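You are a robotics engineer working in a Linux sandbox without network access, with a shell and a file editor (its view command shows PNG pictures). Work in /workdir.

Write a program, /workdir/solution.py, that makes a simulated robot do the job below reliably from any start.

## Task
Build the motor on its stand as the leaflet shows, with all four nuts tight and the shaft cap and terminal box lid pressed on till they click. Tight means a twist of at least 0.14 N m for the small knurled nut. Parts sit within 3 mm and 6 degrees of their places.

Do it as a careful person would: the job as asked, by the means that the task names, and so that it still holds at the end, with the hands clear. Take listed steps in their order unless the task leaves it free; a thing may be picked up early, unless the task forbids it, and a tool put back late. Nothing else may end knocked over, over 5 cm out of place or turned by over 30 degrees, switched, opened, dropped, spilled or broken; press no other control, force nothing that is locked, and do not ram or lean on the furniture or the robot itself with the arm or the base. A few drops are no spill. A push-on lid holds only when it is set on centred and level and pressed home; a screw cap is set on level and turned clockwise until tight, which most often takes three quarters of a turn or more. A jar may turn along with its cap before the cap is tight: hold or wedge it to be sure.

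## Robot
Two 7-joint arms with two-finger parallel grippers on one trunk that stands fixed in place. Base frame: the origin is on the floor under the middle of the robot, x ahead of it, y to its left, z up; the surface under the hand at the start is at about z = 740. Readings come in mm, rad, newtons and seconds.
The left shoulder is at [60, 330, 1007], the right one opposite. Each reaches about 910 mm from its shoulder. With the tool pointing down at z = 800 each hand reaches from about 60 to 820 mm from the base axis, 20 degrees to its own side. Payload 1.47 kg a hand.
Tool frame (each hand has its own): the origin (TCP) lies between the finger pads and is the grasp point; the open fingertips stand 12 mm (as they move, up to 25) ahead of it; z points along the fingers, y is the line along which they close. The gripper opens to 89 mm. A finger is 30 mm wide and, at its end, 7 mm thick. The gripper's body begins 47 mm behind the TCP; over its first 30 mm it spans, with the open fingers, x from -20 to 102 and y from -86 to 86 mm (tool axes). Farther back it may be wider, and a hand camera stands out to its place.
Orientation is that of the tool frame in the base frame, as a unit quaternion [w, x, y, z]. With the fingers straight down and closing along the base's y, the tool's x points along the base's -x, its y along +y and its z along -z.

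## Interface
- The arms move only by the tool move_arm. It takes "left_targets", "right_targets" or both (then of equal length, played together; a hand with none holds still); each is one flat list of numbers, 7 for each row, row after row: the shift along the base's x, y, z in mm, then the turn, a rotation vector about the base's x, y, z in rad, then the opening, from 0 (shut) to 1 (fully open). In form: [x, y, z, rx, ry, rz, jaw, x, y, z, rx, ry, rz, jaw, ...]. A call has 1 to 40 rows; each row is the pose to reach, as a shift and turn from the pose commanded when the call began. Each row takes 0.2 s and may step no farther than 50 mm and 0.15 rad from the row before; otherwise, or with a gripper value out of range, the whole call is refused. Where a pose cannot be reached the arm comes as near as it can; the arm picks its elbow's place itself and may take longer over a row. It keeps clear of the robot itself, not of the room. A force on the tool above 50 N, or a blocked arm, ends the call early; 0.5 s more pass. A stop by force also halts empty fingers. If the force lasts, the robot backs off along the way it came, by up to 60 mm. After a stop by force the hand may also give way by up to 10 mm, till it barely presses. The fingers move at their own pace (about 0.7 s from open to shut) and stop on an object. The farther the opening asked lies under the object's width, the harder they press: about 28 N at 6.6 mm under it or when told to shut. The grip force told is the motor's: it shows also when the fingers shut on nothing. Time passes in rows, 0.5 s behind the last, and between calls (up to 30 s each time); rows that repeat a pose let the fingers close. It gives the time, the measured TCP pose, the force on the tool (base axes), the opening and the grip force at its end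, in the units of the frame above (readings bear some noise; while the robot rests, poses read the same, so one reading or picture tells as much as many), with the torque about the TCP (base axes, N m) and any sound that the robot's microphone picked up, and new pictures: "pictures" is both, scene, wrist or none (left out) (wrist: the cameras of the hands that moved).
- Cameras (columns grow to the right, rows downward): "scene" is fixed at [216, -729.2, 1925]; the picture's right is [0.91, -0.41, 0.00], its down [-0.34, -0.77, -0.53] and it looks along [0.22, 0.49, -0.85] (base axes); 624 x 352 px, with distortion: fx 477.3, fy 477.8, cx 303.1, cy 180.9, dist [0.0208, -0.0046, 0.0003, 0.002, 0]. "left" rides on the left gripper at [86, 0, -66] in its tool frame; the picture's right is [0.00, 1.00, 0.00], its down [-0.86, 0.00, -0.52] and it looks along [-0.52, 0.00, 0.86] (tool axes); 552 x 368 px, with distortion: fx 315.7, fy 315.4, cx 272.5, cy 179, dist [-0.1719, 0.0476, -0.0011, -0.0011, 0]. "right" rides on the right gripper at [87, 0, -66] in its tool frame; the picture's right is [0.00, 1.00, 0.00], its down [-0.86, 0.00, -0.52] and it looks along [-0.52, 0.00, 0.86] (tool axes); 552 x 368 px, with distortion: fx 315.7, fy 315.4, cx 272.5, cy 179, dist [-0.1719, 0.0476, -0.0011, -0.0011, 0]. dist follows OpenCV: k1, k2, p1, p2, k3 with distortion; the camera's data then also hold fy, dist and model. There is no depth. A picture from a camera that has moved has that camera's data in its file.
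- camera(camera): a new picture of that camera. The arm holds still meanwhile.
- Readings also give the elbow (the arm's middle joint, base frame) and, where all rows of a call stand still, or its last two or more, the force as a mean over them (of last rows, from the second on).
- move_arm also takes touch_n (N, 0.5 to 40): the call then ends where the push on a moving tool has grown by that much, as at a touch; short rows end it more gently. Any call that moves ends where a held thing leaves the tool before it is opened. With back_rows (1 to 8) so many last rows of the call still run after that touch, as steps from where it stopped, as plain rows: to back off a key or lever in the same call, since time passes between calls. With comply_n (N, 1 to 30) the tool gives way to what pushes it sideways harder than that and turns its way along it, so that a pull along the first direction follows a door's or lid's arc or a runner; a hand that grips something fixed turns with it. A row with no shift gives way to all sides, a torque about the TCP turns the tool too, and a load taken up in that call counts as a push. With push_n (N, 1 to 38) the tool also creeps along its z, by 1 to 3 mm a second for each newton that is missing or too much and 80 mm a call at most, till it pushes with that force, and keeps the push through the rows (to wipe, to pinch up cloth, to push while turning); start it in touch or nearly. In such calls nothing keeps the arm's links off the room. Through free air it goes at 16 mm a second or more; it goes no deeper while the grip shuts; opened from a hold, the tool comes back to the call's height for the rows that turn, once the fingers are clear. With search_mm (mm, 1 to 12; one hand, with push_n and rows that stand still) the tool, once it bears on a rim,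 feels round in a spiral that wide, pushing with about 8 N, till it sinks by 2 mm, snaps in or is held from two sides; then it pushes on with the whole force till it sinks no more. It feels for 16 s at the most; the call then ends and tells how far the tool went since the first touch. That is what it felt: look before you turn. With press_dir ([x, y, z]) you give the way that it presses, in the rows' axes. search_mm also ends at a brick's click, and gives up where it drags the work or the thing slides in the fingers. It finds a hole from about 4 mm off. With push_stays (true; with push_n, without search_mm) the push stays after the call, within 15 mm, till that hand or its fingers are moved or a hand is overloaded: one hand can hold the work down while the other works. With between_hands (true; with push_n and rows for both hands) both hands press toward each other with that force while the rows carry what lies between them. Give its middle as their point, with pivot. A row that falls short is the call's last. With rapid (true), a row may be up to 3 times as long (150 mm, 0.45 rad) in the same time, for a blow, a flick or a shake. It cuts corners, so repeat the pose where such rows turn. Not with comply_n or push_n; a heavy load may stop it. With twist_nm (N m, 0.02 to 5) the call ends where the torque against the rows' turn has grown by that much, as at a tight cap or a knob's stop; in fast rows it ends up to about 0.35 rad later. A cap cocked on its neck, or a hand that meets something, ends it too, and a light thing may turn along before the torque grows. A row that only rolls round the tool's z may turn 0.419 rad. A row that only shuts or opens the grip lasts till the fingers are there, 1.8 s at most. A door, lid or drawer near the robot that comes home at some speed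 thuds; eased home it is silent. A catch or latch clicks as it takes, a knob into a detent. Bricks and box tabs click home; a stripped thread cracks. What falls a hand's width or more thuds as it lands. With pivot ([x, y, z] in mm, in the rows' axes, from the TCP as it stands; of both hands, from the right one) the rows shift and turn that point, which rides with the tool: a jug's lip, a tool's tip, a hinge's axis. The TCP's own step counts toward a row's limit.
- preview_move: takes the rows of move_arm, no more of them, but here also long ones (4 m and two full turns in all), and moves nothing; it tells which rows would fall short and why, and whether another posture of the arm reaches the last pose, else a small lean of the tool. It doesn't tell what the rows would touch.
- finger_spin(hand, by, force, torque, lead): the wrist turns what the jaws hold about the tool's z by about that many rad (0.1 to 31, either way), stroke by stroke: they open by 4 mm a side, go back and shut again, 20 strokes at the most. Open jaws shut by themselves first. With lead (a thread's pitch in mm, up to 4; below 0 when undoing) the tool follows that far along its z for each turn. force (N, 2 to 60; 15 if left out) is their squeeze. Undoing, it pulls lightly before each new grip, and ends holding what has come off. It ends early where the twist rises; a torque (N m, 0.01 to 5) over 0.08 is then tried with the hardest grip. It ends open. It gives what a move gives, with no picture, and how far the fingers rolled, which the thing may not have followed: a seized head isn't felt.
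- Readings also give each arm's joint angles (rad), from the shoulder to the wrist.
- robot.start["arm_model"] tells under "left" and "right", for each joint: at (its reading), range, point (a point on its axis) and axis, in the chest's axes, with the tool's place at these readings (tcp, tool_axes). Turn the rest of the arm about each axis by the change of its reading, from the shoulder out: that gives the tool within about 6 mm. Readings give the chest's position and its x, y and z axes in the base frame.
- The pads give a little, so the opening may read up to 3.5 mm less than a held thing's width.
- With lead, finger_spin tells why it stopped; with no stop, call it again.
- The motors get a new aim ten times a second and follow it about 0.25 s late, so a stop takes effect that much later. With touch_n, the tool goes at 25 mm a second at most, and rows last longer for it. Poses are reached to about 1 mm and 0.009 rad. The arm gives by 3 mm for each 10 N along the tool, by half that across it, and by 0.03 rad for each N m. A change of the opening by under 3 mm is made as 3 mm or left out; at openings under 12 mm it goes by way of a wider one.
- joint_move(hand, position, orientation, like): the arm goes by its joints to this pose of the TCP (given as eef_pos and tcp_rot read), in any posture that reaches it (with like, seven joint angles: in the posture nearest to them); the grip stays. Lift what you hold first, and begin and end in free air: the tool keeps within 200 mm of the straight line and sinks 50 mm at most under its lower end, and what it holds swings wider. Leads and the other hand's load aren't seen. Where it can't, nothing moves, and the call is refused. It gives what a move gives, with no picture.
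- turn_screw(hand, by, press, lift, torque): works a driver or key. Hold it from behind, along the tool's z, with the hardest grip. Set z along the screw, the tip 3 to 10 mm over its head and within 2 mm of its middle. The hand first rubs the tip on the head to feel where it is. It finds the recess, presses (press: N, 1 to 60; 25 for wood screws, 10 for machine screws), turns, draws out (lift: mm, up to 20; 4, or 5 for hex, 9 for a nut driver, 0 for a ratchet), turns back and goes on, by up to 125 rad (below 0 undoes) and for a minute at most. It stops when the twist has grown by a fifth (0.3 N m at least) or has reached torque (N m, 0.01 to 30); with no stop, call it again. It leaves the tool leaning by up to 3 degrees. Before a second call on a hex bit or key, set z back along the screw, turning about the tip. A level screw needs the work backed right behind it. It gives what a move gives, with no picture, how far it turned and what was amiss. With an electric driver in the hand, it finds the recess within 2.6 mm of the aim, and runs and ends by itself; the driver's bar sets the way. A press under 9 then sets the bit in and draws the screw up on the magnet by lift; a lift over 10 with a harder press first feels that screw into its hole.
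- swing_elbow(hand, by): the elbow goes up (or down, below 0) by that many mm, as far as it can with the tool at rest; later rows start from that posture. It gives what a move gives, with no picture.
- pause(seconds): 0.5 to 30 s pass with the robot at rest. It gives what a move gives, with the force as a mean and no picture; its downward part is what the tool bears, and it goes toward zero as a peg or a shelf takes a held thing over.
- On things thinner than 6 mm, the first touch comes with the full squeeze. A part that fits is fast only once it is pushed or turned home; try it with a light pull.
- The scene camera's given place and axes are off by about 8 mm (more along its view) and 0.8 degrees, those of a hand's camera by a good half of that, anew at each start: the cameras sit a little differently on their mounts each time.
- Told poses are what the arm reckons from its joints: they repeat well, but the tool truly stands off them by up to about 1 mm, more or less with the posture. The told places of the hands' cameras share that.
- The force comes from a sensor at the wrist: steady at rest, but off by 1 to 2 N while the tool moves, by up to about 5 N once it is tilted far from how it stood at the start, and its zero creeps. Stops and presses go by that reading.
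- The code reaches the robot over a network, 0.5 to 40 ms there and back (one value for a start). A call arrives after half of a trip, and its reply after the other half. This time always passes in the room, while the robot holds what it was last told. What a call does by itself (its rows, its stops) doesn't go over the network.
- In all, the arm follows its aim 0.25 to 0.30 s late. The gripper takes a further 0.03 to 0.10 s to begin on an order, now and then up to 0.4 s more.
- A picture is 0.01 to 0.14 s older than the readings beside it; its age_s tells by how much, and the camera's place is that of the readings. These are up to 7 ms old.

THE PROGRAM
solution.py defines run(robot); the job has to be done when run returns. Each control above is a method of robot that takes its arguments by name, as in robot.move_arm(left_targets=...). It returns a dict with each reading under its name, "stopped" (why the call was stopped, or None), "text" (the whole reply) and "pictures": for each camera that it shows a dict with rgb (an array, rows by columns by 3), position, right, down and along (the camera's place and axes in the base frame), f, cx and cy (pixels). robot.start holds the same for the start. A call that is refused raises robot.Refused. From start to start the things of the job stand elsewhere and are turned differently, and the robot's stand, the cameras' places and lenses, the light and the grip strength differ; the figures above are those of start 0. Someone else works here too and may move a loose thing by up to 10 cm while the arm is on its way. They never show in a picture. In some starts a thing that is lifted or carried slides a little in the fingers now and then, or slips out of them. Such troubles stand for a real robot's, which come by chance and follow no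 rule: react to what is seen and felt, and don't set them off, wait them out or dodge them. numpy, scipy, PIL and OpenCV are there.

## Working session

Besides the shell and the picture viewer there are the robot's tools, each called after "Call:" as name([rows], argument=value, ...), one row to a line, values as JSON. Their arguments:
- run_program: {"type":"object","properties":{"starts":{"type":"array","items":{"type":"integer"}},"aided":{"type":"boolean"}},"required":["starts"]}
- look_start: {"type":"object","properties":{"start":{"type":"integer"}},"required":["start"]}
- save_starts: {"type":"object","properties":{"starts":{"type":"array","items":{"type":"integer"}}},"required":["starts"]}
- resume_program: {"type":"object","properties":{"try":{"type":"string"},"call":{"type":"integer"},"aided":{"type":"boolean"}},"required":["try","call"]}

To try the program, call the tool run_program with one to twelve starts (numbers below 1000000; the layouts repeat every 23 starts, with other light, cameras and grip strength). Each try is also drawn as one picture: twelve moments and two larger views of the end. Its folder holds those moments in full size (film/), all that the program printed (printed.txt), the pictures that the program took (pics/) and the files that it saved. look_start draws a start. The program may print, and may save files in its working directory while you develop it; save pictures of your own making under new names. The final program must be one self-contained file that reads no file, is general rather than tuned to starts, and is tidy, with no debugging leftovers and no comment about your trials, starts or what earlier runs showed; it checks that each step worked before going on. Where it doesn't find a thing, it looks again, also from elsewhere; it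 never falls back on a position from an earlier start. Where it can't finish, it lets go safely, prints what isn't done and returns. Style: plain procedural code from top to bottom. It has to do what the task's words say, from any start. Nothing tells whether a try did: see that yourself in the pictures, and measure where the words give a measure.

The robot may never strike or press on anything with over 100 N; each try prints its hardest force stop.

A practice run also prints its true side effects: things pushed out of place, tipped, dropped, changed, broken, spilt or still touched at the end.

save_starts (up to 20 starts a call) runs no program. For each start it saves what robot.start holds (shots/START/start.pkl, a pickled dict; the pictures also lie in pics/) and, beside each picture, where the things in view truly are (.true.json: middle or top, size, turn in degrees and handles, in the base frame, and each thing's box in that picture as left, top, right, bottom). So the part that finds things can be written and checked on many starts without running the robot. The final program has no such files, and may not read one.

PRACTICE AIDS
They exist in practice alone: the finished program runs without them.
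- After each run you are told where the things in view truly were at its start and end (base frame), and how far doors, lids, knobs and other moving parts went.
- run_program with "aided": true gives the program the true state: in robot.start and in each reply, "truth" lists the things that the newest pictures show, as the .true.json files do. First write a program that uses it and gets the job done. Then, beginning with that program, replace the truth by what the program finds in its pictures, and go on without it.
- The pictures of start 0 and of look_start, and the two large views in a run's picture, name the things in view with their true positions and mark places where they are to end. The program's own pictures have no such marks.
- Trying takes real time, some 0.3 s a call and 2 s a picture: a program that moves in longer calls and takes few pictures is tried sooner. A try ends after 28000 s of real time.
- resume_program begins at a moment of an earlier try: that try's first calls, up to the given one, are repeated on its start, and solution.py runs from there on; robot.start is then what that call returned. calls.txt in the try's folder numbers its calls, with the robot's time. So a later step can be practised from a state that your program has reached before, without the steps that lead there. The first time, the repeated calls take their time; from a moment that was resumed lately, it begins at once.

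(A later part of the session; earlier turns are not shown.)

View /workdir/tmp/o.jpg

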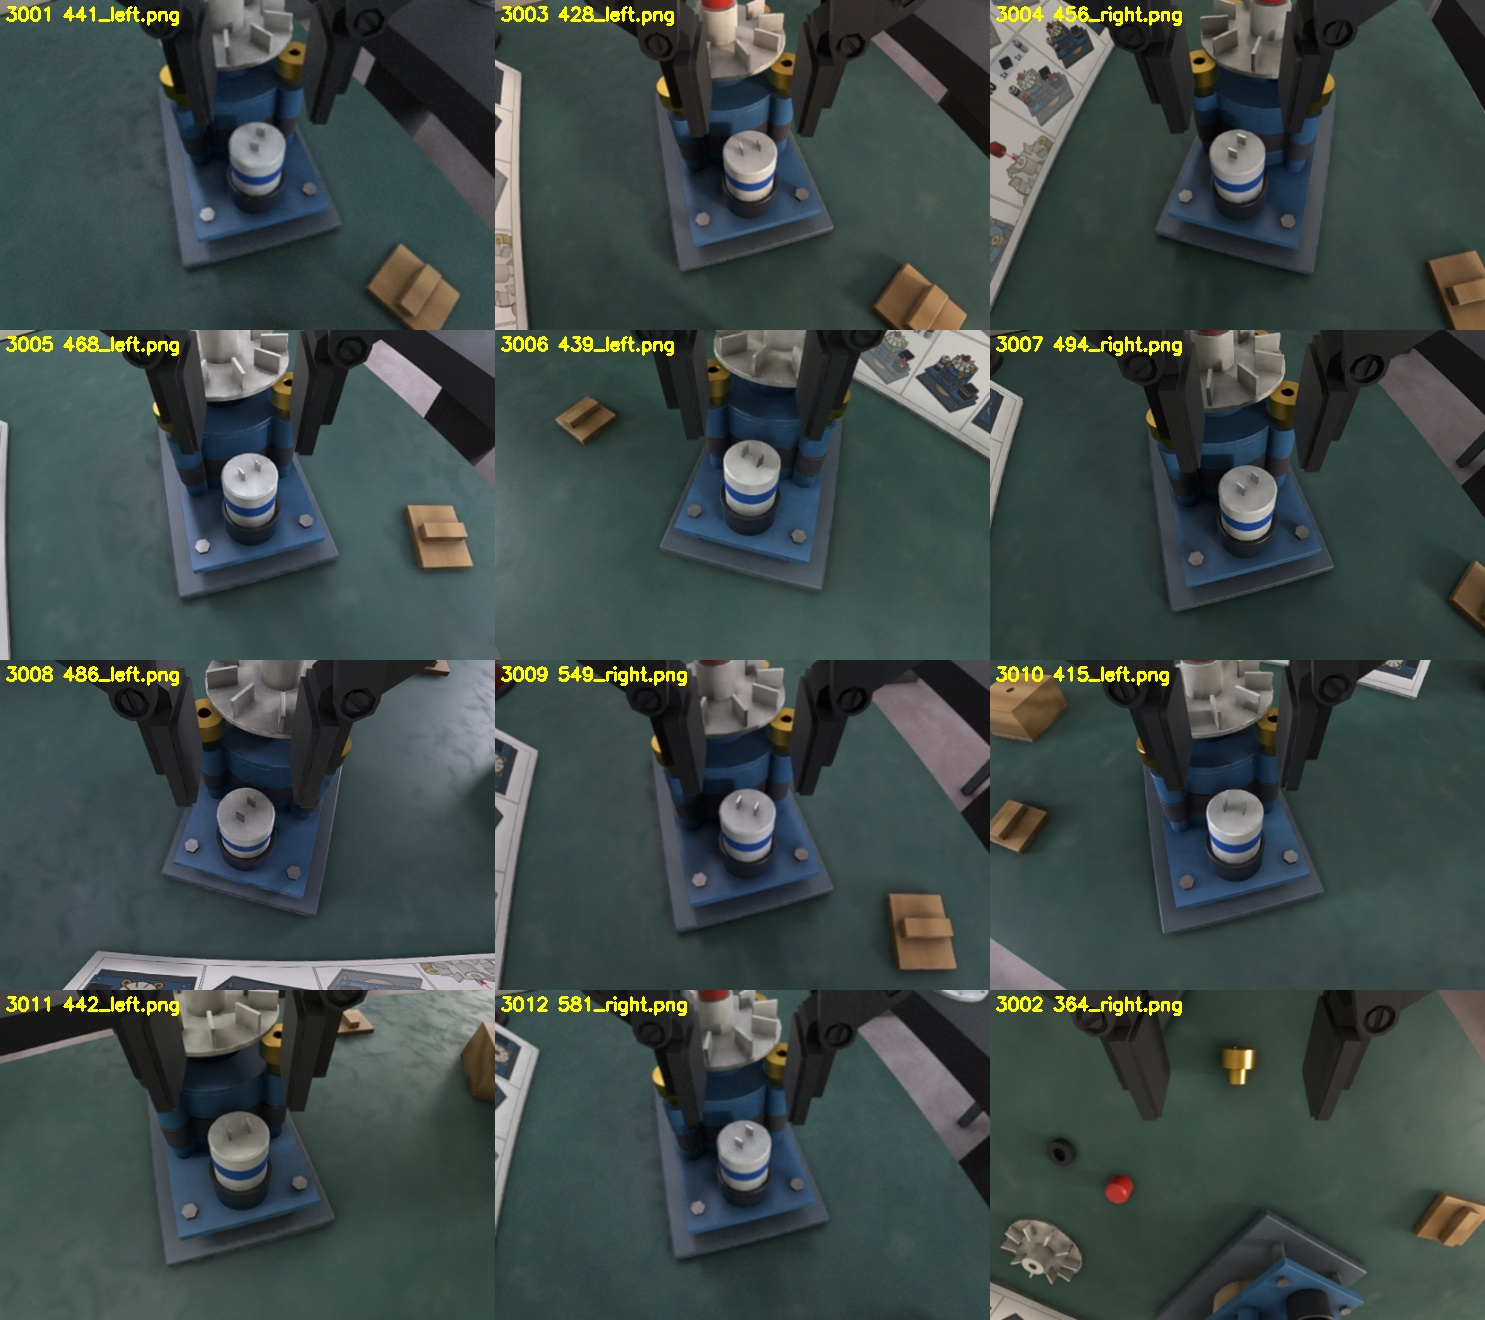

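View /workdir/runs/044_start3002/film.png

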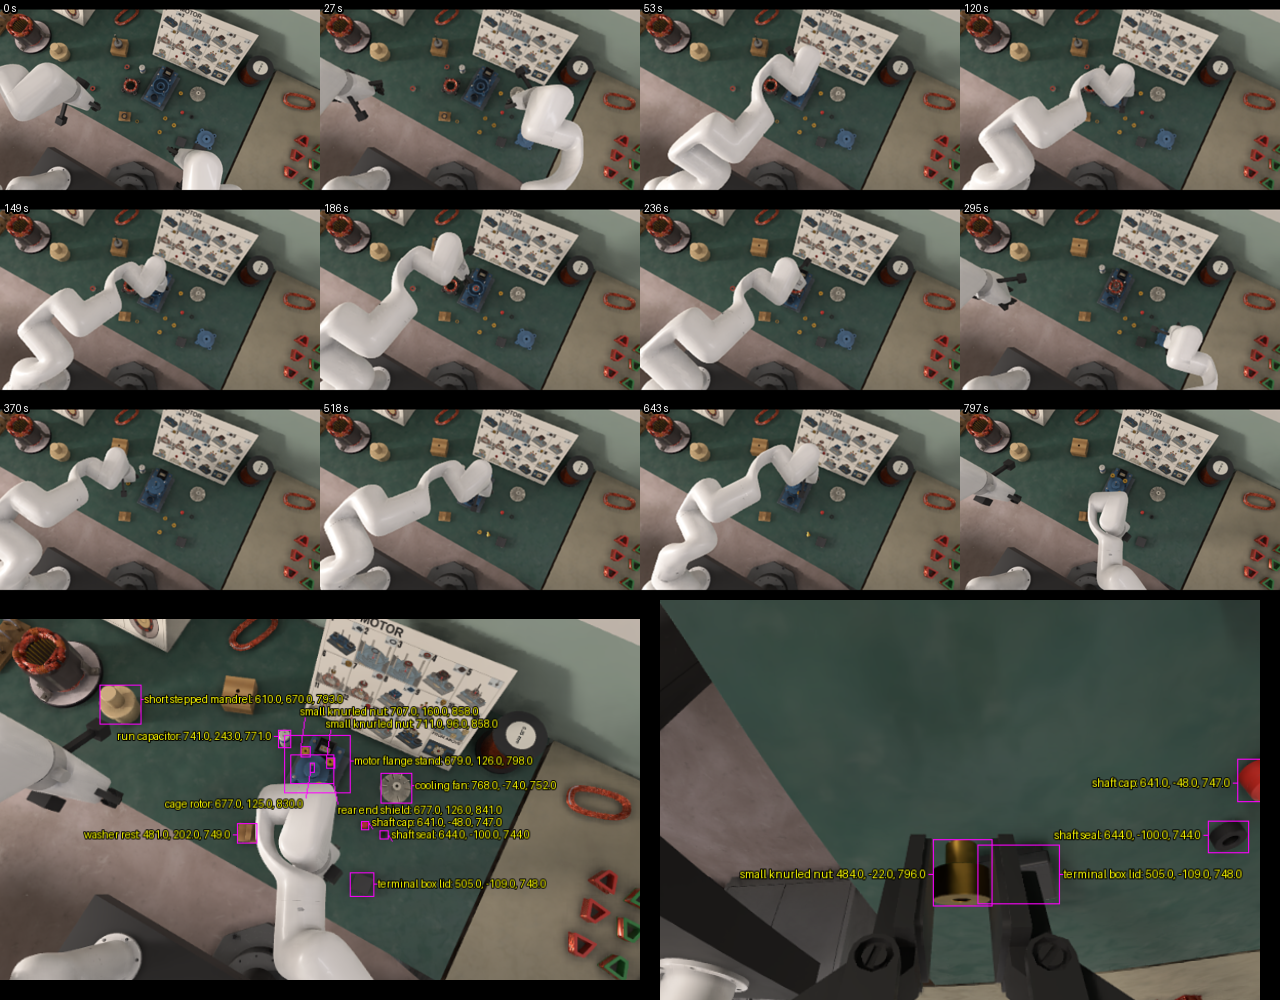

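```bash
cd /workdir; cmp solution.py tmp/clean_v3.py && echo same_as_tested; wc -l solution.py; python3 -m py_compile solution.py && echo compiles; grep -nE "open\(|pickle|truth|imwrite|imread|np\.load|np\.save" solution.py | head -20; ls; ls -d runs/* 2>/dev/null | tail -3
```

```text
same_as_tested
1904 solution.py
compiles
__pycache__
pics
runs
shots
solution.py
src
start0
tmp
runs/044_start3010
runs/044_start3011
runs/044_start3012
```

```bash
cd /workdir; grep -n "^def " solution.py | sed -n 1,200p; echo; sed -n '/^def run(/,$p' solution.py
```

```text
18:def unit(v):
22:def turn(vector):
26:def turn_vector(R):
30:def rz(degrees):
34:def heading(v):
38:def wrap(angle, period=360.0):
42:def apart(a, b):
47:def grid(*ranges):
52:def resample(rows, along, count):
57:def lean_of(R):
62:def tool_axes(yaw, pitch):
67:def compose(a, b):
72:def invert(a):
76:def varied(pose, moves, pivot, frame=np.eye(3)):
82:def points_at(pose, points):
87:def upright(x, y, z, yaw=0.0):
91:def tube(inner, outer, low, high, edges="tbis", x=0.0, y=0.0):
96:def box(x0, x1, y0, y1, low, high, edges="tbs"):
100:def outline(model, eye):
140:def with_all_edges(model):
144:def rim_of(model, pose):
148:def hidden(model, pose, points, eye, slack=0.15):
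267:def tip_reach(gap):
272:def shoulder(name):
276:def bearing(name, place):
280:def wrist_yaw(name, place, yaw):
286:def stretch(name, place, yaw, pitch):
293:def strain(name, place, yaw, pitch):
300:def within_reach(name, place, yaw, pitch):
308:def read(reply):
329:def call(control, **arguments):
338:def move(name, way=(), gap=None, step=40.0, rest=0, **options):
367:def shift(name, by, **options):
372:def roll(name, angle, before=None, after=None, **options):
388:def held_pose(name):
393:def check_hold(name, reply):
402:def release(name):
408:def route(name, place, yaw, pitch, pace):
429:def travel(name, place, yaw, pitch, gap=None, within=8.0):
437:def settle(name, place, yaw, pitch):
447:def rise(name, by):
453:def unwind(name):
461:def park(name):
468:def make_room(name):
482:def make_view(picture, name):
497:def snap(name):
501:def camera_of(view):
507:def project(view, points):
520:def in_picture(view, pixels, border=3):
525:def sample(image, pixels):
531:def finger_model(gap, margin=0.0):
540:def edges_in(view, model, pose, others=()):
555:def slopes_of(view, blur):
559:def edge_scores(view, slopes, model, pose, tries, others=(), most=300):
573:def search(view, model, pose, moves, frame=np.eye(3), pivot=0.0, others=(), blur=1.0):
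580:def edge_profiles(view, pixels, normals, reach):
589:def match_edges(view, points, pixels, normals, reach):
602:def robust_step(jacobian, off, weight, reach, drift):
612:def fit(views, model, pose, spread, others=(), frame=np.eye(3), pivot=0.0, reaches=(4, 3, 2, 2, 1.5)):
636:def calibrate(name, views, stand, stand_spread):
700:def colour_map(view, colour):
717:def open_pixels(view):
726:def seen_at(view, image, points):
732:def plan_points(centre, half_sizes, step):
738:def plan_of(views, colour, points):
749:def seen_free(views, points, margin=1):
759:def mean_under(plan, mask):
763:def radii(size, step):
768:def peaks_of(score, points, least, cells):
774:def find_stand(views):
790:def spots_of(views, kind, points, free):
805:def tilt_of(pose):
810:def leans(kind, pose):
815:def girth(kind):
819:def middle_of(kind, pose):
823:def spot_under(kind, pose):
828:def top_of(kind, pose):
832:def resting(kind, spot, tilt, yaw, spin=0):
838:def laid_on(kind, spot, axes):
844:def on_support(kind, pose):
848:def loose_model(kind, pose):
855:def colour_share(view, kind, pose):
869:def slide_to_fit(view, model, pose, within, turns, pivot):
879:def locate(view, kind, pose, within, any_yaw=False):
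893:def identify(view, kind, spot, within, expected=None):
905:def leaning_poses(views, kind, spot):
925:def fit_fallen(views, kind, spot, others):
945:def best_views(views, kind, foot):
969:def look_at(name, target, distance, turned, pitch):
986:def meet_stand(name):
1007:def placed_at(step, z=None):
1011:def motor():
1016:def built_things():
1020:def loose_things(but=None):
1027:def cells_at(plan, points):
1033:def heights_of(things, margin):
1045:def pockets(radius):
1050:def map_table(views):
1068:def is_clear(kind, foot):
1078:def note_part(kind, pose):
1082:def forget_part(part):
1086:def missing(kind):
1091:def add_parts(views, centre, half_sizes):
1107:def look_around(name, plan):
1112:def take_stock(views):
1117:def survey():
1127:def stray_spots(views, kind, centre, half_sizes):
1147:def has_moved(views, part):
1153:def is_new(kind, pose):
1165:def nearer_hand(place):
1169:def examine(kind, spot):
1177:def review(views, kind, centre, half_sizes, least):
1197:def look_near(kind, place):
1203:def look_everywhere(kind):
1208:def look_again(part):
1230:def hand_points(gap):
1240:def obstacles(things):
1246:def crowding(points, maps):
1253:def carrying_way(name, place):
1271:def carrying_heights(name, poses):
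1285:def raised_clear(place, yaw, pitch, gap, but=None):
1292:def tool_place(tips, yaw, pitch, gap):
1297:def awkward(name, tips, yaw, pitch, gap, lift, maps):
1306:def turning(name, place, yaw):
1312:def way_in(name, step, pitch, maps):
1323:def size_for(kind, pose, pitch):
1328:def open_gap(size):
1332:def way_out(kind, pose):
1341:def grip_tips(kind, pose, yaw, pitch):
1355:def level_of(axes):
1360:def leaning_cost(kind, pose, yaw, pitch):
1368:def grips_for(kind, pose):
1387:def grasp_cost(name, kind, pose, yaw, pitch, maps):
1393:def plan_grasp(part, step):
1415:def free_spots(name, step, maps):
1428:def plan_set_down(name, step, pitch):
1456:def approach(step):
1492:def close_on(name, kind, pose, size):
1502:def draw_clear(name, part):
1519:def grasp(name, part, yaw, pitch):
1548:def level_pitch(name):
1552:def place_for(name, foot, yaw, pitch):
1557:def foot_height(name):
1561:def lower(name, z, push):
1567:def open_fingers(name):
1571:def set_down(name, step):
1595:def measure_hold(name, view):
1613:def follow_stand(view, others):
1623:def find_stand_again(name):
1637:def line_up(name, step):
1659:def feel_in(name, step, sidestep):
1673:def press_home(name, step):
1683:def start_thread(name, step):
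1692:def screw_down(name, step):
1711:def tamp(name, step):
1727:def set_in(name, step):
1749:def find_in_place(name, step):
1771:def out_of_reach():
1778:def slide_stand(name, way):
1799:def draw_stand_near():
1817:def free_hands(step):
1828:def follow_up(step):
1849:def bring(step):
1859:def do_step(step):
1879:def begin(robot):
1892:def run(robot):

def run(robot):
    try:
        begin(robot)
        for step in STEPS[state["done"]:]:
            do_step(step)
            state["done"] += 1
    except Trouble as trouble:
        print("Not done: %s (%s)." % (", ".join(step.kind for step in STEPS[state["done"]:]), trouble))
        with suppress(Trouble):
            free_hands(STEPS[state["done"]])
    for name in hands:
        with suppress(Trouble):
            park(name)
```

```bash
cd /workdir; cat runs/044_start3002/printed.txt; sed -n '315,360p' runs/044_start3002/calls.txt | cut -c1-220; ls runs/044_start3002; ls -ld --time-style=full-iso runs/044_start30*; nproc
```

```text
Not done: nut, seal, fan, cap, lid, capacitor (the right hand didn't get to where it was sent).
315 720.5 s move_arm
316 720.5 s camera
317 735.1 s move_arm
318 735.1 s camera
319 736.7 s move_arm
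320 737.8 s move_arm
321 739.7 s move_arm
322 741.0 s move_arm
323 742.2 s move_arm
324 746.3 s move_arm
325 747.9 s move_arm
326 749.5 s move_arm
327 751.0 s move_arm
328 752.6 s move_arm
329 754.2 s move_arm
330 755.8 s move_arm
331 757.4 s move_arm
332 758.9 s move_arm
333 760.5 s move_arm
334 762.1 s move_arm
335 763.6 s move_arm
336 765.4 s move_arm
337 767.0 s move_arm
338 768.5 s move_arm
339 770.1 s move_arm
340 771.7 s move_arm
341 773.4 s move_arm
342 775.0 s move_arm
343 776.6 s move_arm
344 778.1 s move_arm
345 779.8 s move_arm
346 781.3 s move_arm
347 783.1 s move_arm
348 784.7 s move_arm
349 786.2 s move_arm
350 787.8 s move_arm
351 789.5 s move_arm
352 791.0 s move_arm
353 792.6 s move_arm
354 794.4 s move_arm
355 795.9 s move_arm
356 797.1 s move_arm
calls.txt
film
film.png
pics
printed.txt
solution.py
drwxr-xr-x 4 agent agent 4096 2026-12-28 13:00:00.203567212 +0000 runs/044_start3001
drwxr-xr-x 4 agent agent 4096 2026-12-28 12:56:38.471557568 +0000 runs/044_start3002
drwxr-xr-x 4 agent agent 4096 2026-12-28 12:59:50.399566743 +0000 runs/044_start3003
drwxr-xr-x 4 agent agent 4096 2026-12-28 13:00:40.435569136 +0000 runs/044_start3004
drwxr-xr-x 4 agent agent 4096 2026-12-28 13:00:28.591568569 +0000 runs/044_start3005
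drwxr-xr-x 4 agent agent 4096 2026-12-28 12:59:52.959566866 +0000 runs/044_start3006
drwxr-xr-x 4 agent agent 4096 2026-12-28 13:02:07.963573320 +0000 runs/044_start3007
drwxr-xr-x 4 agent agent 4096 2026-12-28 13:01:39.171571943 +0000 runs/044_start3008
drwxr-xr-x 4 agent agent 4096 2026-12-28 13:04:11.775579239 +0000 runs/044_start3009
drwxr-xr-x 4 agent agent 4096 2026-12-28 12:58:51.207563914 +0000 runs/044_start3010
drwxr-xr-x 4 agent agent 4096 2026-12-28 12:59:24.223565492 +0000 runs/044_start3011
drwxr-xr-x 4 agent agent 4096 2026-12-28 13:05:21.787582586 +0000 runs/044_start3012
2
```

```bash
cd /workdir; sed -n '262,481p' solution.py
```

```text
class Trouble(Exception):
    """A step didn't work out."""


def tip_reach(gap):
    """How far the fingertips stand ahead of the TCP: they swing on 55 mm links."""
    return np.sqrt(55.0 ** 2 - (gap / 2 - 9.0) ** 2) - 30.0


def shoulder(name):
    return np.array([60.0, 330.0 * SIDE[name], 1007.0])


def bearing(name, place):
    return heading(place - shoulder(name))


def wrist_yaw(name, place, yaw):
    """The same heading, counted so that the arm's last joint stays in its range."""
    middle = bearing(name, place) + 184 * SIDE[name]
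    return middle + wrap(yaw - middle)


def stretch(name, place, yaw, pitch):
    """How far from the shoulder this pose puts the wrist."""
    along = tool_axes(yaw, pitch)[:, 2]
    way = place - 247 * along - shoulder(name)
    return np.linalg.norm(way - 76 * unit(way - (way @ along) * along))


def strain(name, place, yaw, pitch):
    """0 for a pose that the arm takes with ease; grows as it is too far, too far across, or too much turned."""
    turned = abs(yaw - bearing(name, place) - 184 * SIDE[name])
    return (max(0, stretch(name, place, yaw, pitch) - REACH) + max(0, -SIDE[name] * place[1] - 240)
            + max(0, turned - 162) / 3)


def within_reach(name, place, yaw, pitch):
    """The place, drawn in toward the shoulder as far as the arm's reach asks."""
    inward = unit((shoulder(name) - place) * (1, 1, 0))
    for _ in range(3):
        place = place + inward * max(0, stretch(name, place, yaw, pitch) - REACH - 4)
    return place


def read(reply):
    """Takes over a reply's readings. The told aim is kept unless the hand has left it."""
    state["fast"] |= "snap" in reply["text"] or "click" in reply["text"]
    for name, hand in hands.items():
        if name + "_eef_pos" not in reply:
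            continue
        w, x, y, z = reply[name + "_tcp_rot"]
        hand["R"] = Rotation.from_quat([x, y, z, w]).as_matrix()
        hand["told"] = np.array(reply[name + "_eef_pos"], float)
        hand["p"] = hand["told"] + hand["offset"]
        hand["gap"] = reply[name + "_finger_gap"]
        hand["force"] = np.array(reply[name + "_force"], float)
        hand["joints"] = np.array(reply[name + "_joint angles"], float)
        if np.linalg.norm(turn_vector(hand["R"] @ hand["aim"].T)) > 0.014:
            hand["aim"] = hand["R"]
            rough = bearing(name, hand["p"]) + SIDE[name] * (180 + np.degrees(hand["joints"][6]))
            hand["yaw"] = rough + wrap(heading(-hand["R"][:, 0]) - rough)
            hand["pitch"] = np.degrees(np.arcsin(-hand["R"][2, 0]))
    return reply


def call(control, **arguments):
    robot = state["robot"]
    try:
        return read(getattr(robot, control)(**arguments))
    except robot.Refused as refusal:
        read(robot.pause(seconds=0.5))
        raise Trouble("a move was refused: %s" % refusal)


def move(name, way=(), gap=None, step=40.0, rest=0, **options):
    """Moves through the poses (place, yaw, pitch) of way; rest rows stand still at the end."""
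    hand = hands[name]
    if gap is not None:
        hand["jaw"] = float(np.clip(gap / FULL_GAP, 0, 1))
    poses, last = [], np.r_[hand["p"], hand["yaw"], hand["pitch"]]
    for place, yaw, pitch in way:
        goal = np.r_[hand["p"] + np.round(place - hand["p"]), yaw, pitch]
        count = max(np.linalg.norm((goal - last)[:3]) / step, np.linalg.norm((goal - last)[3:]) / 7.5, 1)
        poses += list(np.linspace(last, goal, int(np.ceil(count)) + 1)[1:])
        last = goal
    poses += [last] * (rest if way else max(rest, 1))
    origin = hand["p"]
    while poses:
        count = max(1, sum(abs(pose[3] - hand["yaw"]) + abs(pose[4] - hand["pitch"]) < 170 for pose in poses[:40]))
        batch, poses = poses[:count], poses[count:]
        rows, aim = [], hand["aim"]
        for pose in batch:
            swing = turn_vector(tool_axes(*pose[3:]) @ aim.T) * bool(way)
            aim = turn(unit(swing) * min(np.linalg.norm(swing), 0.145)) @ aim
            rows.append(np.r_[pose[:3] - origin, turn_vector(aim @ hand["aim"].T), hand["jaw"]])
        origin = batch[-1][:3]
        hand.update(yaw=batch[-1][3], pitch=batch[-1][4], aim=aim)
        reply = call("move_arm", **{name + "_targets": np.concatenate(rows).tolist()}, **options)
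        if reply["stopped"] or np.linalg.norm(hand["p"] - origin) > 25:
            break
    return reply


def shift(name, by, **options):
    hand = hands[name]
    return move(name, [(hand["p"] + by, hand["yaw"], hand["pitch"])], **options)


def roll(name, angle, before=None, after=None, **options):
    """Turns the hand about its own axis, with the fingers set to a gap before and after."""
    hand = hands[name]
    rows = []
    if before is not None:
        hand["jaw"] = before / FULL_GAP
        rows.append([0.0] * 6 + [hand["jaw"]])
    for part in np.linspace(0, angle, int(np.ceil(abs(angle) / 23.5)) + 1)[1:]:
        rows.append([0.0] * 3 + turn_vector(rz(part)).tolist() + [hand["jaw"]])
    if after is not None:
        hand["jaw"] = after / FULL_GAP
        rows.append(rows[-1][:6] + [hand["jaw"]])
    hand.update(yaw=hand["yaw"] + angle, aim=rz(angle) @ hand["aim"])
    return call("move_arm", **{name + "_targets": sum(rows, [])}, **options)


def held_pose(name):
    hand = hands[name]
    return compose((hand["p"], hand["R"]), hand["held"])


def check_hold(name, reply):
    """Notices a part that has left the fingers."""
    hand = hands[name]
    if hand["held"] and ("left the" in (reply["stopped"] or "") or reply[name + "_gripper_force"] < 1.5
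                         or hand["gap"] < PARTS[hand["kind"]].width - 5):
        release(name)
        raise Trouble("the %s slipped out of the fingers" % hand["kind"])


def release(name):
    """Notes where the held part has left the hand."""
    state["released"] = name, held_pose(name)[0]
    hands[name]["held"] = None


def route(name, place, yaw, pitch, pace):
    """Poses on the way to a pose, over all that stands between: high for an empty hand, low for a full one."""
    hand = hands[name]
    start = np.array([hand["yaw"] - bearing(name, hand["p"]), hand["pitch"]])
    swing = (yaw - bearing(name, place), pitch) - start
    if apart(hand["p"], place) < 16 and np.linalg.norm(swing) < 12:
        return []
    places, risk = carrying_way(name, place) if hand["held"] else (np.linspace(hand["p"], place, 200), np.ones(200))
    turned = np.r_[0, np.cumsum(risk[1:] ** -2)] / np.sum(risk[1:] ** -2)
    rows = np.maximum(apart(places[1:], places[:-1]) / pace, np.diff(turned) * np.linalg.norm(swing) / 6.5)
    rows = np.r_[0, np.cumsum(rows)]
    poses = resample(np.c_[places, start + turned[:, None] * swing], rows, int(rows[-1]) + 2)
    poses[:, 3] += [bearing(name, pose[:3]) for pose in poses]
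    if hand["held"]:
        heights = ndimage.maximum_filter1d(carrying_heights(name, poses), 3)
        poses[:, 2] = np.minimum(np.maximum.accumulate(heights), np.maximum.accumulate(heights[::-1])[::-1])
    else:
        poses[:, 2] = np.maximum(poses[:, 2], TABLE + OVERHEAD)
    return [(within_reach(name, pose[:3], *pose[3:]), *pose[3:]) for pose in poses]


def travel(name, place, yaw, pitch, gap=None, within=8.0):
    pace = 25.0 if hands[name]["held"] else 44.0
    reply = move(name, route(name, place, yaw, pitch, pace) + [(place, yaw, pitch)], gap, step=pace + 3, rest=1)
    check_hold(name, reply)
    if np.linalg.norm(hands[name]["p"] - place) + abs(hands[name]["yaw"] - yaw) > within:
        raise Trouble("the %s hand didn't get to where it was sent" % name)


def settle(name, place, yaw, pitch):
    """Corrects the hand's pose until it is as near as the arm's steps allow, or something is in the way."""
    hand = hands[name]
    force = hand["force"]
    for _ in range(4):
        check_hold(name, move(name, [(place, yaw, pitch)], step=20, rest=1))
        if abs(place - hand["p"])[:2].max() < 0.55 or np.linalg.norm(hand["force"] - force) > 5:
            break


def rise(name, by):
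    hand = hands[name]
    place = within_reach(name, hand["p"] + (0, 0, by), hand["yaw"], hand["pitch"])
    check_hold(name, move(name, [(place, hand["yaw"], hand["pitch"])], step=15, rest=1))


def unwind(name):
    """Brings an arm, with its hand high up, to its side and back to its easy posture."""
    x, y, z, w = Rotation.from_matrix(tool_axes(50.0 * SIDE[name], 0)).as_quat()
    with suppress(Trouble):
        call("joint_move", hand=name, position=list(PARKED[name]), orientation=[w, x, y, z],
             like=[0.25, -0.3, 0, 2.1, 0, 1.3, -2.5])


def park(name):
    hand, place = hands[name], np.array(PARKED[name])
    if np.linalg.norm(hand["p"] - place) > 15:
        turned = np.clip(hand["yaw"] - bearing(name, hand["p"]), -320, 320)
        travel(name, place, bearing(name, place) + turned, 0, within=np.inf)


def make_room(name):
    """Parks the other hand, and unwinds an arm whose joints have crept toward their ends."""
    for other, hand in hands.items():
        wound = abs(hand["joints"][[0, 2, 4]]).max() > (2.5 if hand["held"] else 1.9)
        if wound and hand["held"]:
            rise(other, PARKED[other][2] - hand["p"][2])
        if other != name or wound:
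            park(other)
        if wound:
            unwind(other)


# ---------------------------------------------------------------- pictures and model fitting
```

```bash
cd /workdir; sed -n '1250,1312p;1410,1594p;1812,1904p' solution.py
```

```text
    return 12 * np.sqrt(narrow) + np.sqrt(wide)


def carrying_way(name, place):
    """Places along a way that keeps a carried part over the bare table as far as it can, and how bad a fall
    would be at each."""
    hand, cells = hands[name], state["cells"]
    risk = 1.0 + 10 * ((apart(cells, shoulder(name)) > 700) | (SIDE[name] * cells[..., 1] < -240))
    for area, weight, fade in ((heights_of(built_things(), 0) > 0, 7, 15), (pockets(22), 7, 15),
                               (heights_of(loose_things(), 0) > 0, 2, 15), (~state["bare"], 8, 30)):
        room = ndimage.distance_transform_edt(~area) * CELL - girth(hand["kind"])
        risk += weight * np.exp(-np.maximum(room, 0) / fade)
    stops = plan_points((hand["p"] + place) / 2, abs(hand["p"] - place)[:2] / 2 + 170, 36.0).reshape(-1, 3)
    stops = np.vstack([hand["p"], place, stops])
    cost = sum(cells_at(risk, stops[:, None] * t + stops * (1 - t)) for t in np.linspace(0.025, 0.975, 20)) / 20
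    cost = cost * apart(stops[:, None], stops) + 30 * (1 - np.eye(len(stops)))
    corners = stops[[0, *np.unravel_index((cost[0][:, None] + cost + cost[1]).argmin(), cost.shape), 1]]
    places = resample(corners, np.r_[0, np.cumsum(apart(corners[1:], corners[:-1]) + 1e-6)], 200)
    return places, cells_at(risk, places)


def carrying_heights(name, poses):
    """How high the TCP has to be, at each pose of a way, for the hand and its part to pass over everything."""
    hand = hands[name]
    points = np.vstack([hand_points(round(hand["gap"])), rim_of(MODEL[hand["kind"]], hand["held"])])
    built = ndimage.maximum_filter(heights_of(built_things(), 2), 5) + 6
    plan = np.maximum(np.maximum(obstacles(loose_things())[1], built), 26) + TABLE + 8
    heights = []
    for pose in poses:
        turned = points @ tool_axes(*pose[3:]).T
        heights.append((cells_at(plan, turned + pose[:3]) - turned[:, 2]).max())
    heights[0], heights[-1] = max(heights[0], poses[0][2]), max(heights[-1], poses[-1][2])
    return heights


def raised_clear(place, yaw, pitch, gap, but=None):
    """The place for the TCP, raised as far as it takes for the hand to be surely clear of all but one part."""
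    points = hand_points(round(gap)) @ tool_axes(yaw, pitch).T + place
    depth = cells_at(obstacles(loose_things(but) + built_things())[0], points) + TABLE - points[:, 2]
    return place + (0, 0, max(depth.max(), 0))


def tool_place(tips, yaw, pitch, gap):
    """Where the TCP is when the fingertips are at this place."""
    return tips - tip_reach(gap) * tool_axes(yaw, pitch)[:, 2]


def awkward(name, tips, yaw, pitch, gap, lift, maps):
    """How bad it is to go down to this pose from lift above it."""
    place = tool_place(tips, yaw, pitch, gap)
    points = hand_points(gap) @ tool_axes(yaw, pitch).T + place
    wrist = place - 247 * tool_axes(yaw, pitch)[:, 2]
    cramped = max(0, 230 - apart(wrist, shoulder(name))) + max(0, 240 - wrist[0]) if abs(pitch) > 20 else 0
    return 8 * strain(name, place + (0, 0, lift), yaw, pitch) + crowding(points, maps) + cramped


def turning(name, place, yaw):
    """A small cost for turning the wrist from where it is."""
    hand = hands[name]
    return abs(yaw - bearing(name, place) - hand["yaw"] + bearing(name, hand["p"])) / 30


def way_in(name, step, pitch, maps):
            cost = grasp_cost(name, kind, pose, yaw, pitch, at_part) + slant + 50 * missed ** 2
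            options.append((cost + min(direct, relay), name, yaw, pitch, direct <= relay))
    return min(options)[1:]


def free_spots(name, step, maps):
    """(cost, spot) for spots on the table that this hand reaches, and the hand that is to set the part in."""
    at_stand = obstacles(loose_things())
    setter = min(hands, key=lambda other: way_in(other, step, 0, at_stand)[0] - 20 * (other == name))
    cells = state["cells"]
    room = ndimage.distance_transform_edt((maps[0] == 0) & state["bare"]) * CELL - PARTS[step.kind].radius
    cost = 400 / np.clip(room, 0.1, 70) + apart(cells, hands[name]["p"]) / 150
    for other in (name, setter):
        cost += np.maximum(abs(apart(cells, shoulder(other)) - 490) - 170, 0)
        cost += np.maximum(-SIDE[other] * cells[..., 1] - 220, 0)
    return [(-score, spot) for score, spot in peaks_of(-cost, cells, -np.inf, 15)[:6]]


def plan_set_down(name, step, pitch):
    """The pose in which to put the held part aside, so that it can be taken again, and the hand's yaw for that."""
    kind, held, gap = step.kind, hands[name]["held"], round(hands[name]["gap"])
    maps = obstacles(loose_things() + built_things())
    if kind == "rotor" and abs(pitch - level_of(held[1])) < 45:
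        spots = [(0, pose[0]) for model, pose in state["supports"] if model is MODEL["rotor holder"]][-1:]
    else:
        spots = free_spots(name, step, maps)
    options = []
    for cost, spot in spots:
        for yaw in (wrist_yaw(name, spot, yaw) for yaw in ANY):
            axes = tool_axes(yaw, pitch)
            pose = laid_on(kind, spot, axes @ held[1])
            tips = pose[0] - axes @ held[0] + tip_reach(gap) * axes[:, 2]
            total = cost + awkward(name, tips, yaw, pitch, gap + 10, 55, maps) + turning(name, spot, yaw)
            if tilt_of(pose) == 90:
                total += crowding(rim_of(MODEL[kind], pose), maps)
                total += min(grasp_cost(name, kind, pose, wrist_yaw(name, spot, a), b, maps) + slant
                             for a, b, slant in grips_for(kind, pose)[:2])
            options.append((total, yaw, pose))
    if not options:
        raise Trouble("there is no place to put the %s down" % kind)
    _, yaw, pose = min(options, key=lambda option: option[0])
    return pose, yaw


# ---------------------------------------------------------------- taking the parts

def approach(step):
    """Brings a hand over the step's part, and looks until the part lies where the hand expects it."""
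    kind = step.kind
    for attempt in range(8):
        if not any(part["kind"] == kind for part in state["parts"]):
            look_everywhere(kind)
        parts = [part for part in state["parts"] if part["kind"] == kind]
        if not parts:
            break
        part = min(parts, key=lambda part: apart(part["pose"][0], placed_at(step)[0]) * (1 + len(part["missed"])))
        if not parts[-1]["missed"] and parts[-1].get("put aside"):
            part = parts[-1]
        name, yaw, pitch, direct = plan_grasp(part, step)
        make_room(name)
        gap, spot = max(open_gap(PARTS[kind]), 60), spot_under(kind, part["pose"])
        above = np.r_[grip_tips(kind, part["pose"], yaw, pitch)[:2], top_of(kind, part["pose"]) + 32 + abs(pitch) / 4]
        above = raised_clear(tool_place(above, yaw, pitch, gap), yaw, pitch, gap)
        part["missed"].append((yaw, pitch))
        travel(name, within_reach(name, above, yaw, pitch), yaw, pitch, gap)
        part["missed"].pop()
        if leans(kind, part["pose"]) or kind == "rotor" and tilt_of(part["pose"]):
            return part, name, yaw, pitch, direct
        pose, quality = identify(snap(name), kind, spot, 12, part["pose"])
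        off, turned = np.linalg.norm(pose[0] - part["pose"][0]), np.degrees(turn_vector(pose[1] @ part["pose"][1].T))
        if quality > 0.2:
            part["pose"] = pose
            if off < 5 and np.linalg.norm(turned) < 8:
                return part, name, yaw + turned[2], pitch, direct
        if attempt % 3 == 2:
            look_again(part)
        elif quality <= 0.2:
            forget_part(part)
            look_near(kind, spot)
    raise Trouble("the %s wasn't found" % kind)


def close_on(name, kind, pose, size):
    """Closes the fingers on a loose part; to pinch a flat washer up, they press on what it lies on."""
    if kind == "washer" and not on_support(kind, pose) and not leans(kind, pose):
        move(name, rest=5, push_n=16)
        reply = move(name, gap=size.width - 3, rest=5, push_n=16)
    else:
        reply = move(name, gap=size.width - size.squeeze, rest=2)
    return -4 < hands[name]["gap"] - size.width < 2.2 and reply[name + "_gripper_force"] >= 1.5


def draw_clear(name, part):
    """Sets the shut fingertips on a part that is hemmed in, and draws it toward the open."""
    maps, rim = obstacles(loose_things(part) + built_things()), rim_of(MODEL[part["kind"]], part["pose"])
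    top = rim[rim[:, 2] > rim[:, 2].max() - 1].mean(0)
    way = min((rz(angle) @ (30, 0, 0) for angle in ANY),
              key=lambda way: sum(crowding(rim + way * share, maps) for share in (0.4, 0.8, 1.4)))
    poses = [(wrist_yaw(name, top, heading(way) + yaw), pitch) for yaw, pitch in grid(QUARTERS, range(-30, 31, 10))]
    yaw, pitch = min(poses, key=lambda pose: awkward(name, top, *pose, 0, 30, maps) + abs(pose[1])
                     + abs(wrap(pose[0] - heading(way), 180)) / 9)
    place = tool_place(top, yaw, pitch, 0)
    travel(name, raised_clear(place + (0, 0, 20), yaw, pitch, 0), yaw, pitch, 0)
    if move(name, [(place - (0, 0, 8), yaw, pitch)], touch_n=4)["stopped"] and hands[name]["p"][2] < place[2] + 5:
        shift(name, (0, 0, -2))
        shift(name, way, touch_n=20, step=4)
    rise(name, 50)


def grasp(name, part, yaw, pitch):
    """Goes down round a loose part by touch, grips it and lifts it."""
    hand, kind, pose = hands[name], part["kind"], part["pose"]
    tips, size = grip_tips(kind, pose, yaw, pitch), size_for(kind, pose, pitch)
    place = tool_place(tips, yaw, pitch, size.width)
    above = place + (0, 0, top_of(kind, pose) + 10 + abs(pitch) / 4 - tips[2])
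    move(name, gap=open_gap(size))
    settle(name, raised_clear(above, yaw, pitch, open_gap(size), part), yaw, pitch)
    if not move(name, [(place, yaw, pitch)], touch_n=6)["stopped"] and hand["p"][2] > place[2] + 1:
        move(name, [(place, yaw, pitch)], touch_n=6)
    part["missed"].append((yaw, pitch))
    blocked = hand["p"][2] > place[2] + 3
    if blocked or not close_on(name, kind, pose, size):
        move(name, gap=open_gap(size), rest=2)
        rise(name, 50)
        if blocked and len(part["missed"]) > 2 and not on_support(kind, pose):
            draw_clear(name, part)
        look_again(part)
        raise Trouble("the fingers didn't get hold of the %s" % kind)
    place, axes = compose(invert((hand["p"], hand["R"])), pose)
    hand.update(held=(place * (1, 0, 1), axes), kind=kind)
    forget_part(part)
    if on_support(kind, pose):
        state["supports"].append((MODEL[SUPPORT[kind][0]], pose))
    elif way_out(kind, pose).any():
        check_hold(name, shift(name, way_out(kind, pose) + (0, 0, 3), touch_n=10, step=4))
    rise(name, 55 if kind == "rotor" else 25)


def level_pitch(name):
    return level_of(hands[name]["held"][1])


def place_for(name, foot, yaw, pitch):
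    """Where the TCP is when the held part's foot is at this place."""
    return foot - tool_axes(yaw, pitch) @ hands[name]["held"][0]


def foot_height(name):
    return held_pose(name)[0][2] - TABLE


def lower(name, z, push):
    """Lowers the held part toward z till it meets something, allowing for the arm's give. Gives its foot's height."""
    check_hold(name, shift(name, (0, 0, z - 4 - 0.8 * push - foot_height(name)), touch_n=push, step=4))
    return foot_height(name)


def open_fingers(name):
    move(name, gap=hands[name]["gap"] + 8, rest=2)


def set_down(name, step):
    """Puts the held part aside, to be taken again: upright if the hand can slant so far, else on its side.
    The rotor goes back into its holder only if it hangs by its shaft, fairly in line with the fingers."""
    level, limits = level_pitch(name), (LEANED_OVER - 3, LEANED_BACK + 3)
    on_side = step.kind == "rotor" and not (hands[name]["gap"] < 20 and -40 <= level <= 15)
    pitches = [level + turned for turned in ((-90, 90) if on_side else (0, -90, 90, -180, 180))]
    pitch = np.clip(min(pitches, key=lambda pitch: abs(pitch - np.clip(pitch, *limits))), *limits)
    pose, yaw = plan_set_down(name, step, pitch)
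    above, z = 51 if step.kind == "rotor" else 26, pose[0][2] - TABLE
    place = raised_clear(place_for(name, pose[0] + (0, 0, above), yaw, pitch), yaw, pitch, hands[name]["gap"])
    travel(name, place + (0, 0, 4), yaw, pitch)
    settle(name, place, yaw, pitch)
    if not feel_in(name, step._replace(seat=z - 5, caught=z + 24, push=4), 4.0):
        rise(name, above)
        raise Trouble("the %s can't be put down" % step.kind)
    open_fingers(name)
    hands[name]["held"] = None
    note_part(step.kind, pose)
    state["parts"][-1]["put aside"] = True
    rise(name, above + 14)


# ---------------------------------------------------------------- setting the parts in

        slide_stand(name, unit(way) * min(np.linalg.norm(way) + 3, 26))
        find_stand_again(name)

# ---------------------------------------------------------------- the job

def free_hands(step):
    """After something went wrong: puts a held part aside, and draws empty fingers up and out."""
    for name, hand in hands.items():
        if hand["held"]:
            make_room(name)
            set_down(name, step)
        elif hand["p"][2] < TABLE + OVERHEAD - 20:
            open_fingers(name)
            rise(name, 50)


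def follow_up(step):
    """Sees to a part that has left a hand, on purpose or not. True if it sits fast in its place."""
    name, place = state["released"]
    pose, seated = find_in_place(name, step) if apart(place, placed_at(step)[0]) < 10 else (None, False)
    if seated and (state["fast"] or step.kind not in FASTENED):
        return True
    state["fast"] = False
    if pose and step.kind == "nut":
        yaw = way_in(name, step, 0, obstacles(loose_things()))[1] - STROKE
        travel(name, tool_place(placed_at(step, 145)[0], yaw, 0, 30), yaw, 0, 30)
        screw_down(name, step)
        open_fingers(name)
        return False
    state["released"] = None
    if pose:
        note_part(step.kind, (pose[0], rz(heading(pose[1][:, 0]))))
    else:
        look_near(step.kind, place)
    return False


def bring(step):
    """Takes the step's part to its place, or else to where it can be taken better."""
    part, name, yaw, pitch, direct = approach(step)
    grasp(name, part, yaw, pitch)
    if direct:
        set_in(name, step)
    else:
        set_down(name, step)


def do_step(step):
    state.update(released=None, fast=False)
    troubles, pending = [], False
    for _ in range(90):
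        try:
            if pending:
                free_hands(step)
            pending = False
            if not state["released"]:
                bring(step)
            elif follow_up(step):
                return
        except Trouble as trouble:
            troubles.append(trouble)
            pending = True
            if len(troubles) > 30 or str(troubles).count("wasn't found") > 1:
                raise
    raise Trouble("the %s didn't get into its place" % step.kind)


def begin(robot):
    state.clear()
    state.update(robot=robot, done=0, parts=[], supports=[], fast=False)
    for name in ("right", "left"):
        hands[name] = dict(offset=np.zeros(3), aim=tool_axes(0, 0), yaw=0.0, pitch=0.0, jaw=1.0, held=None,
                           mount=upright(0, 0, 0))
    read(robot.start)
    for name in hands:
        unwind(name)
    survey()
    draw_stand_near()


def run(robot):
    try:
        begin(robot)
        for step in STEPS[state["done"]:]:
            do_step(step)
            state["done"] += 1
    except Trouble as trouble:
        print("Not done: %s (%s)." % (", ".join(step.kind for step in STEPS[state["done"]:]), trouble))
        with suppress(Trouble):
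            free_hands(STEPS[state["done"]])
    for name in hands:
        with suppress(Trouble):
            park(name)
```

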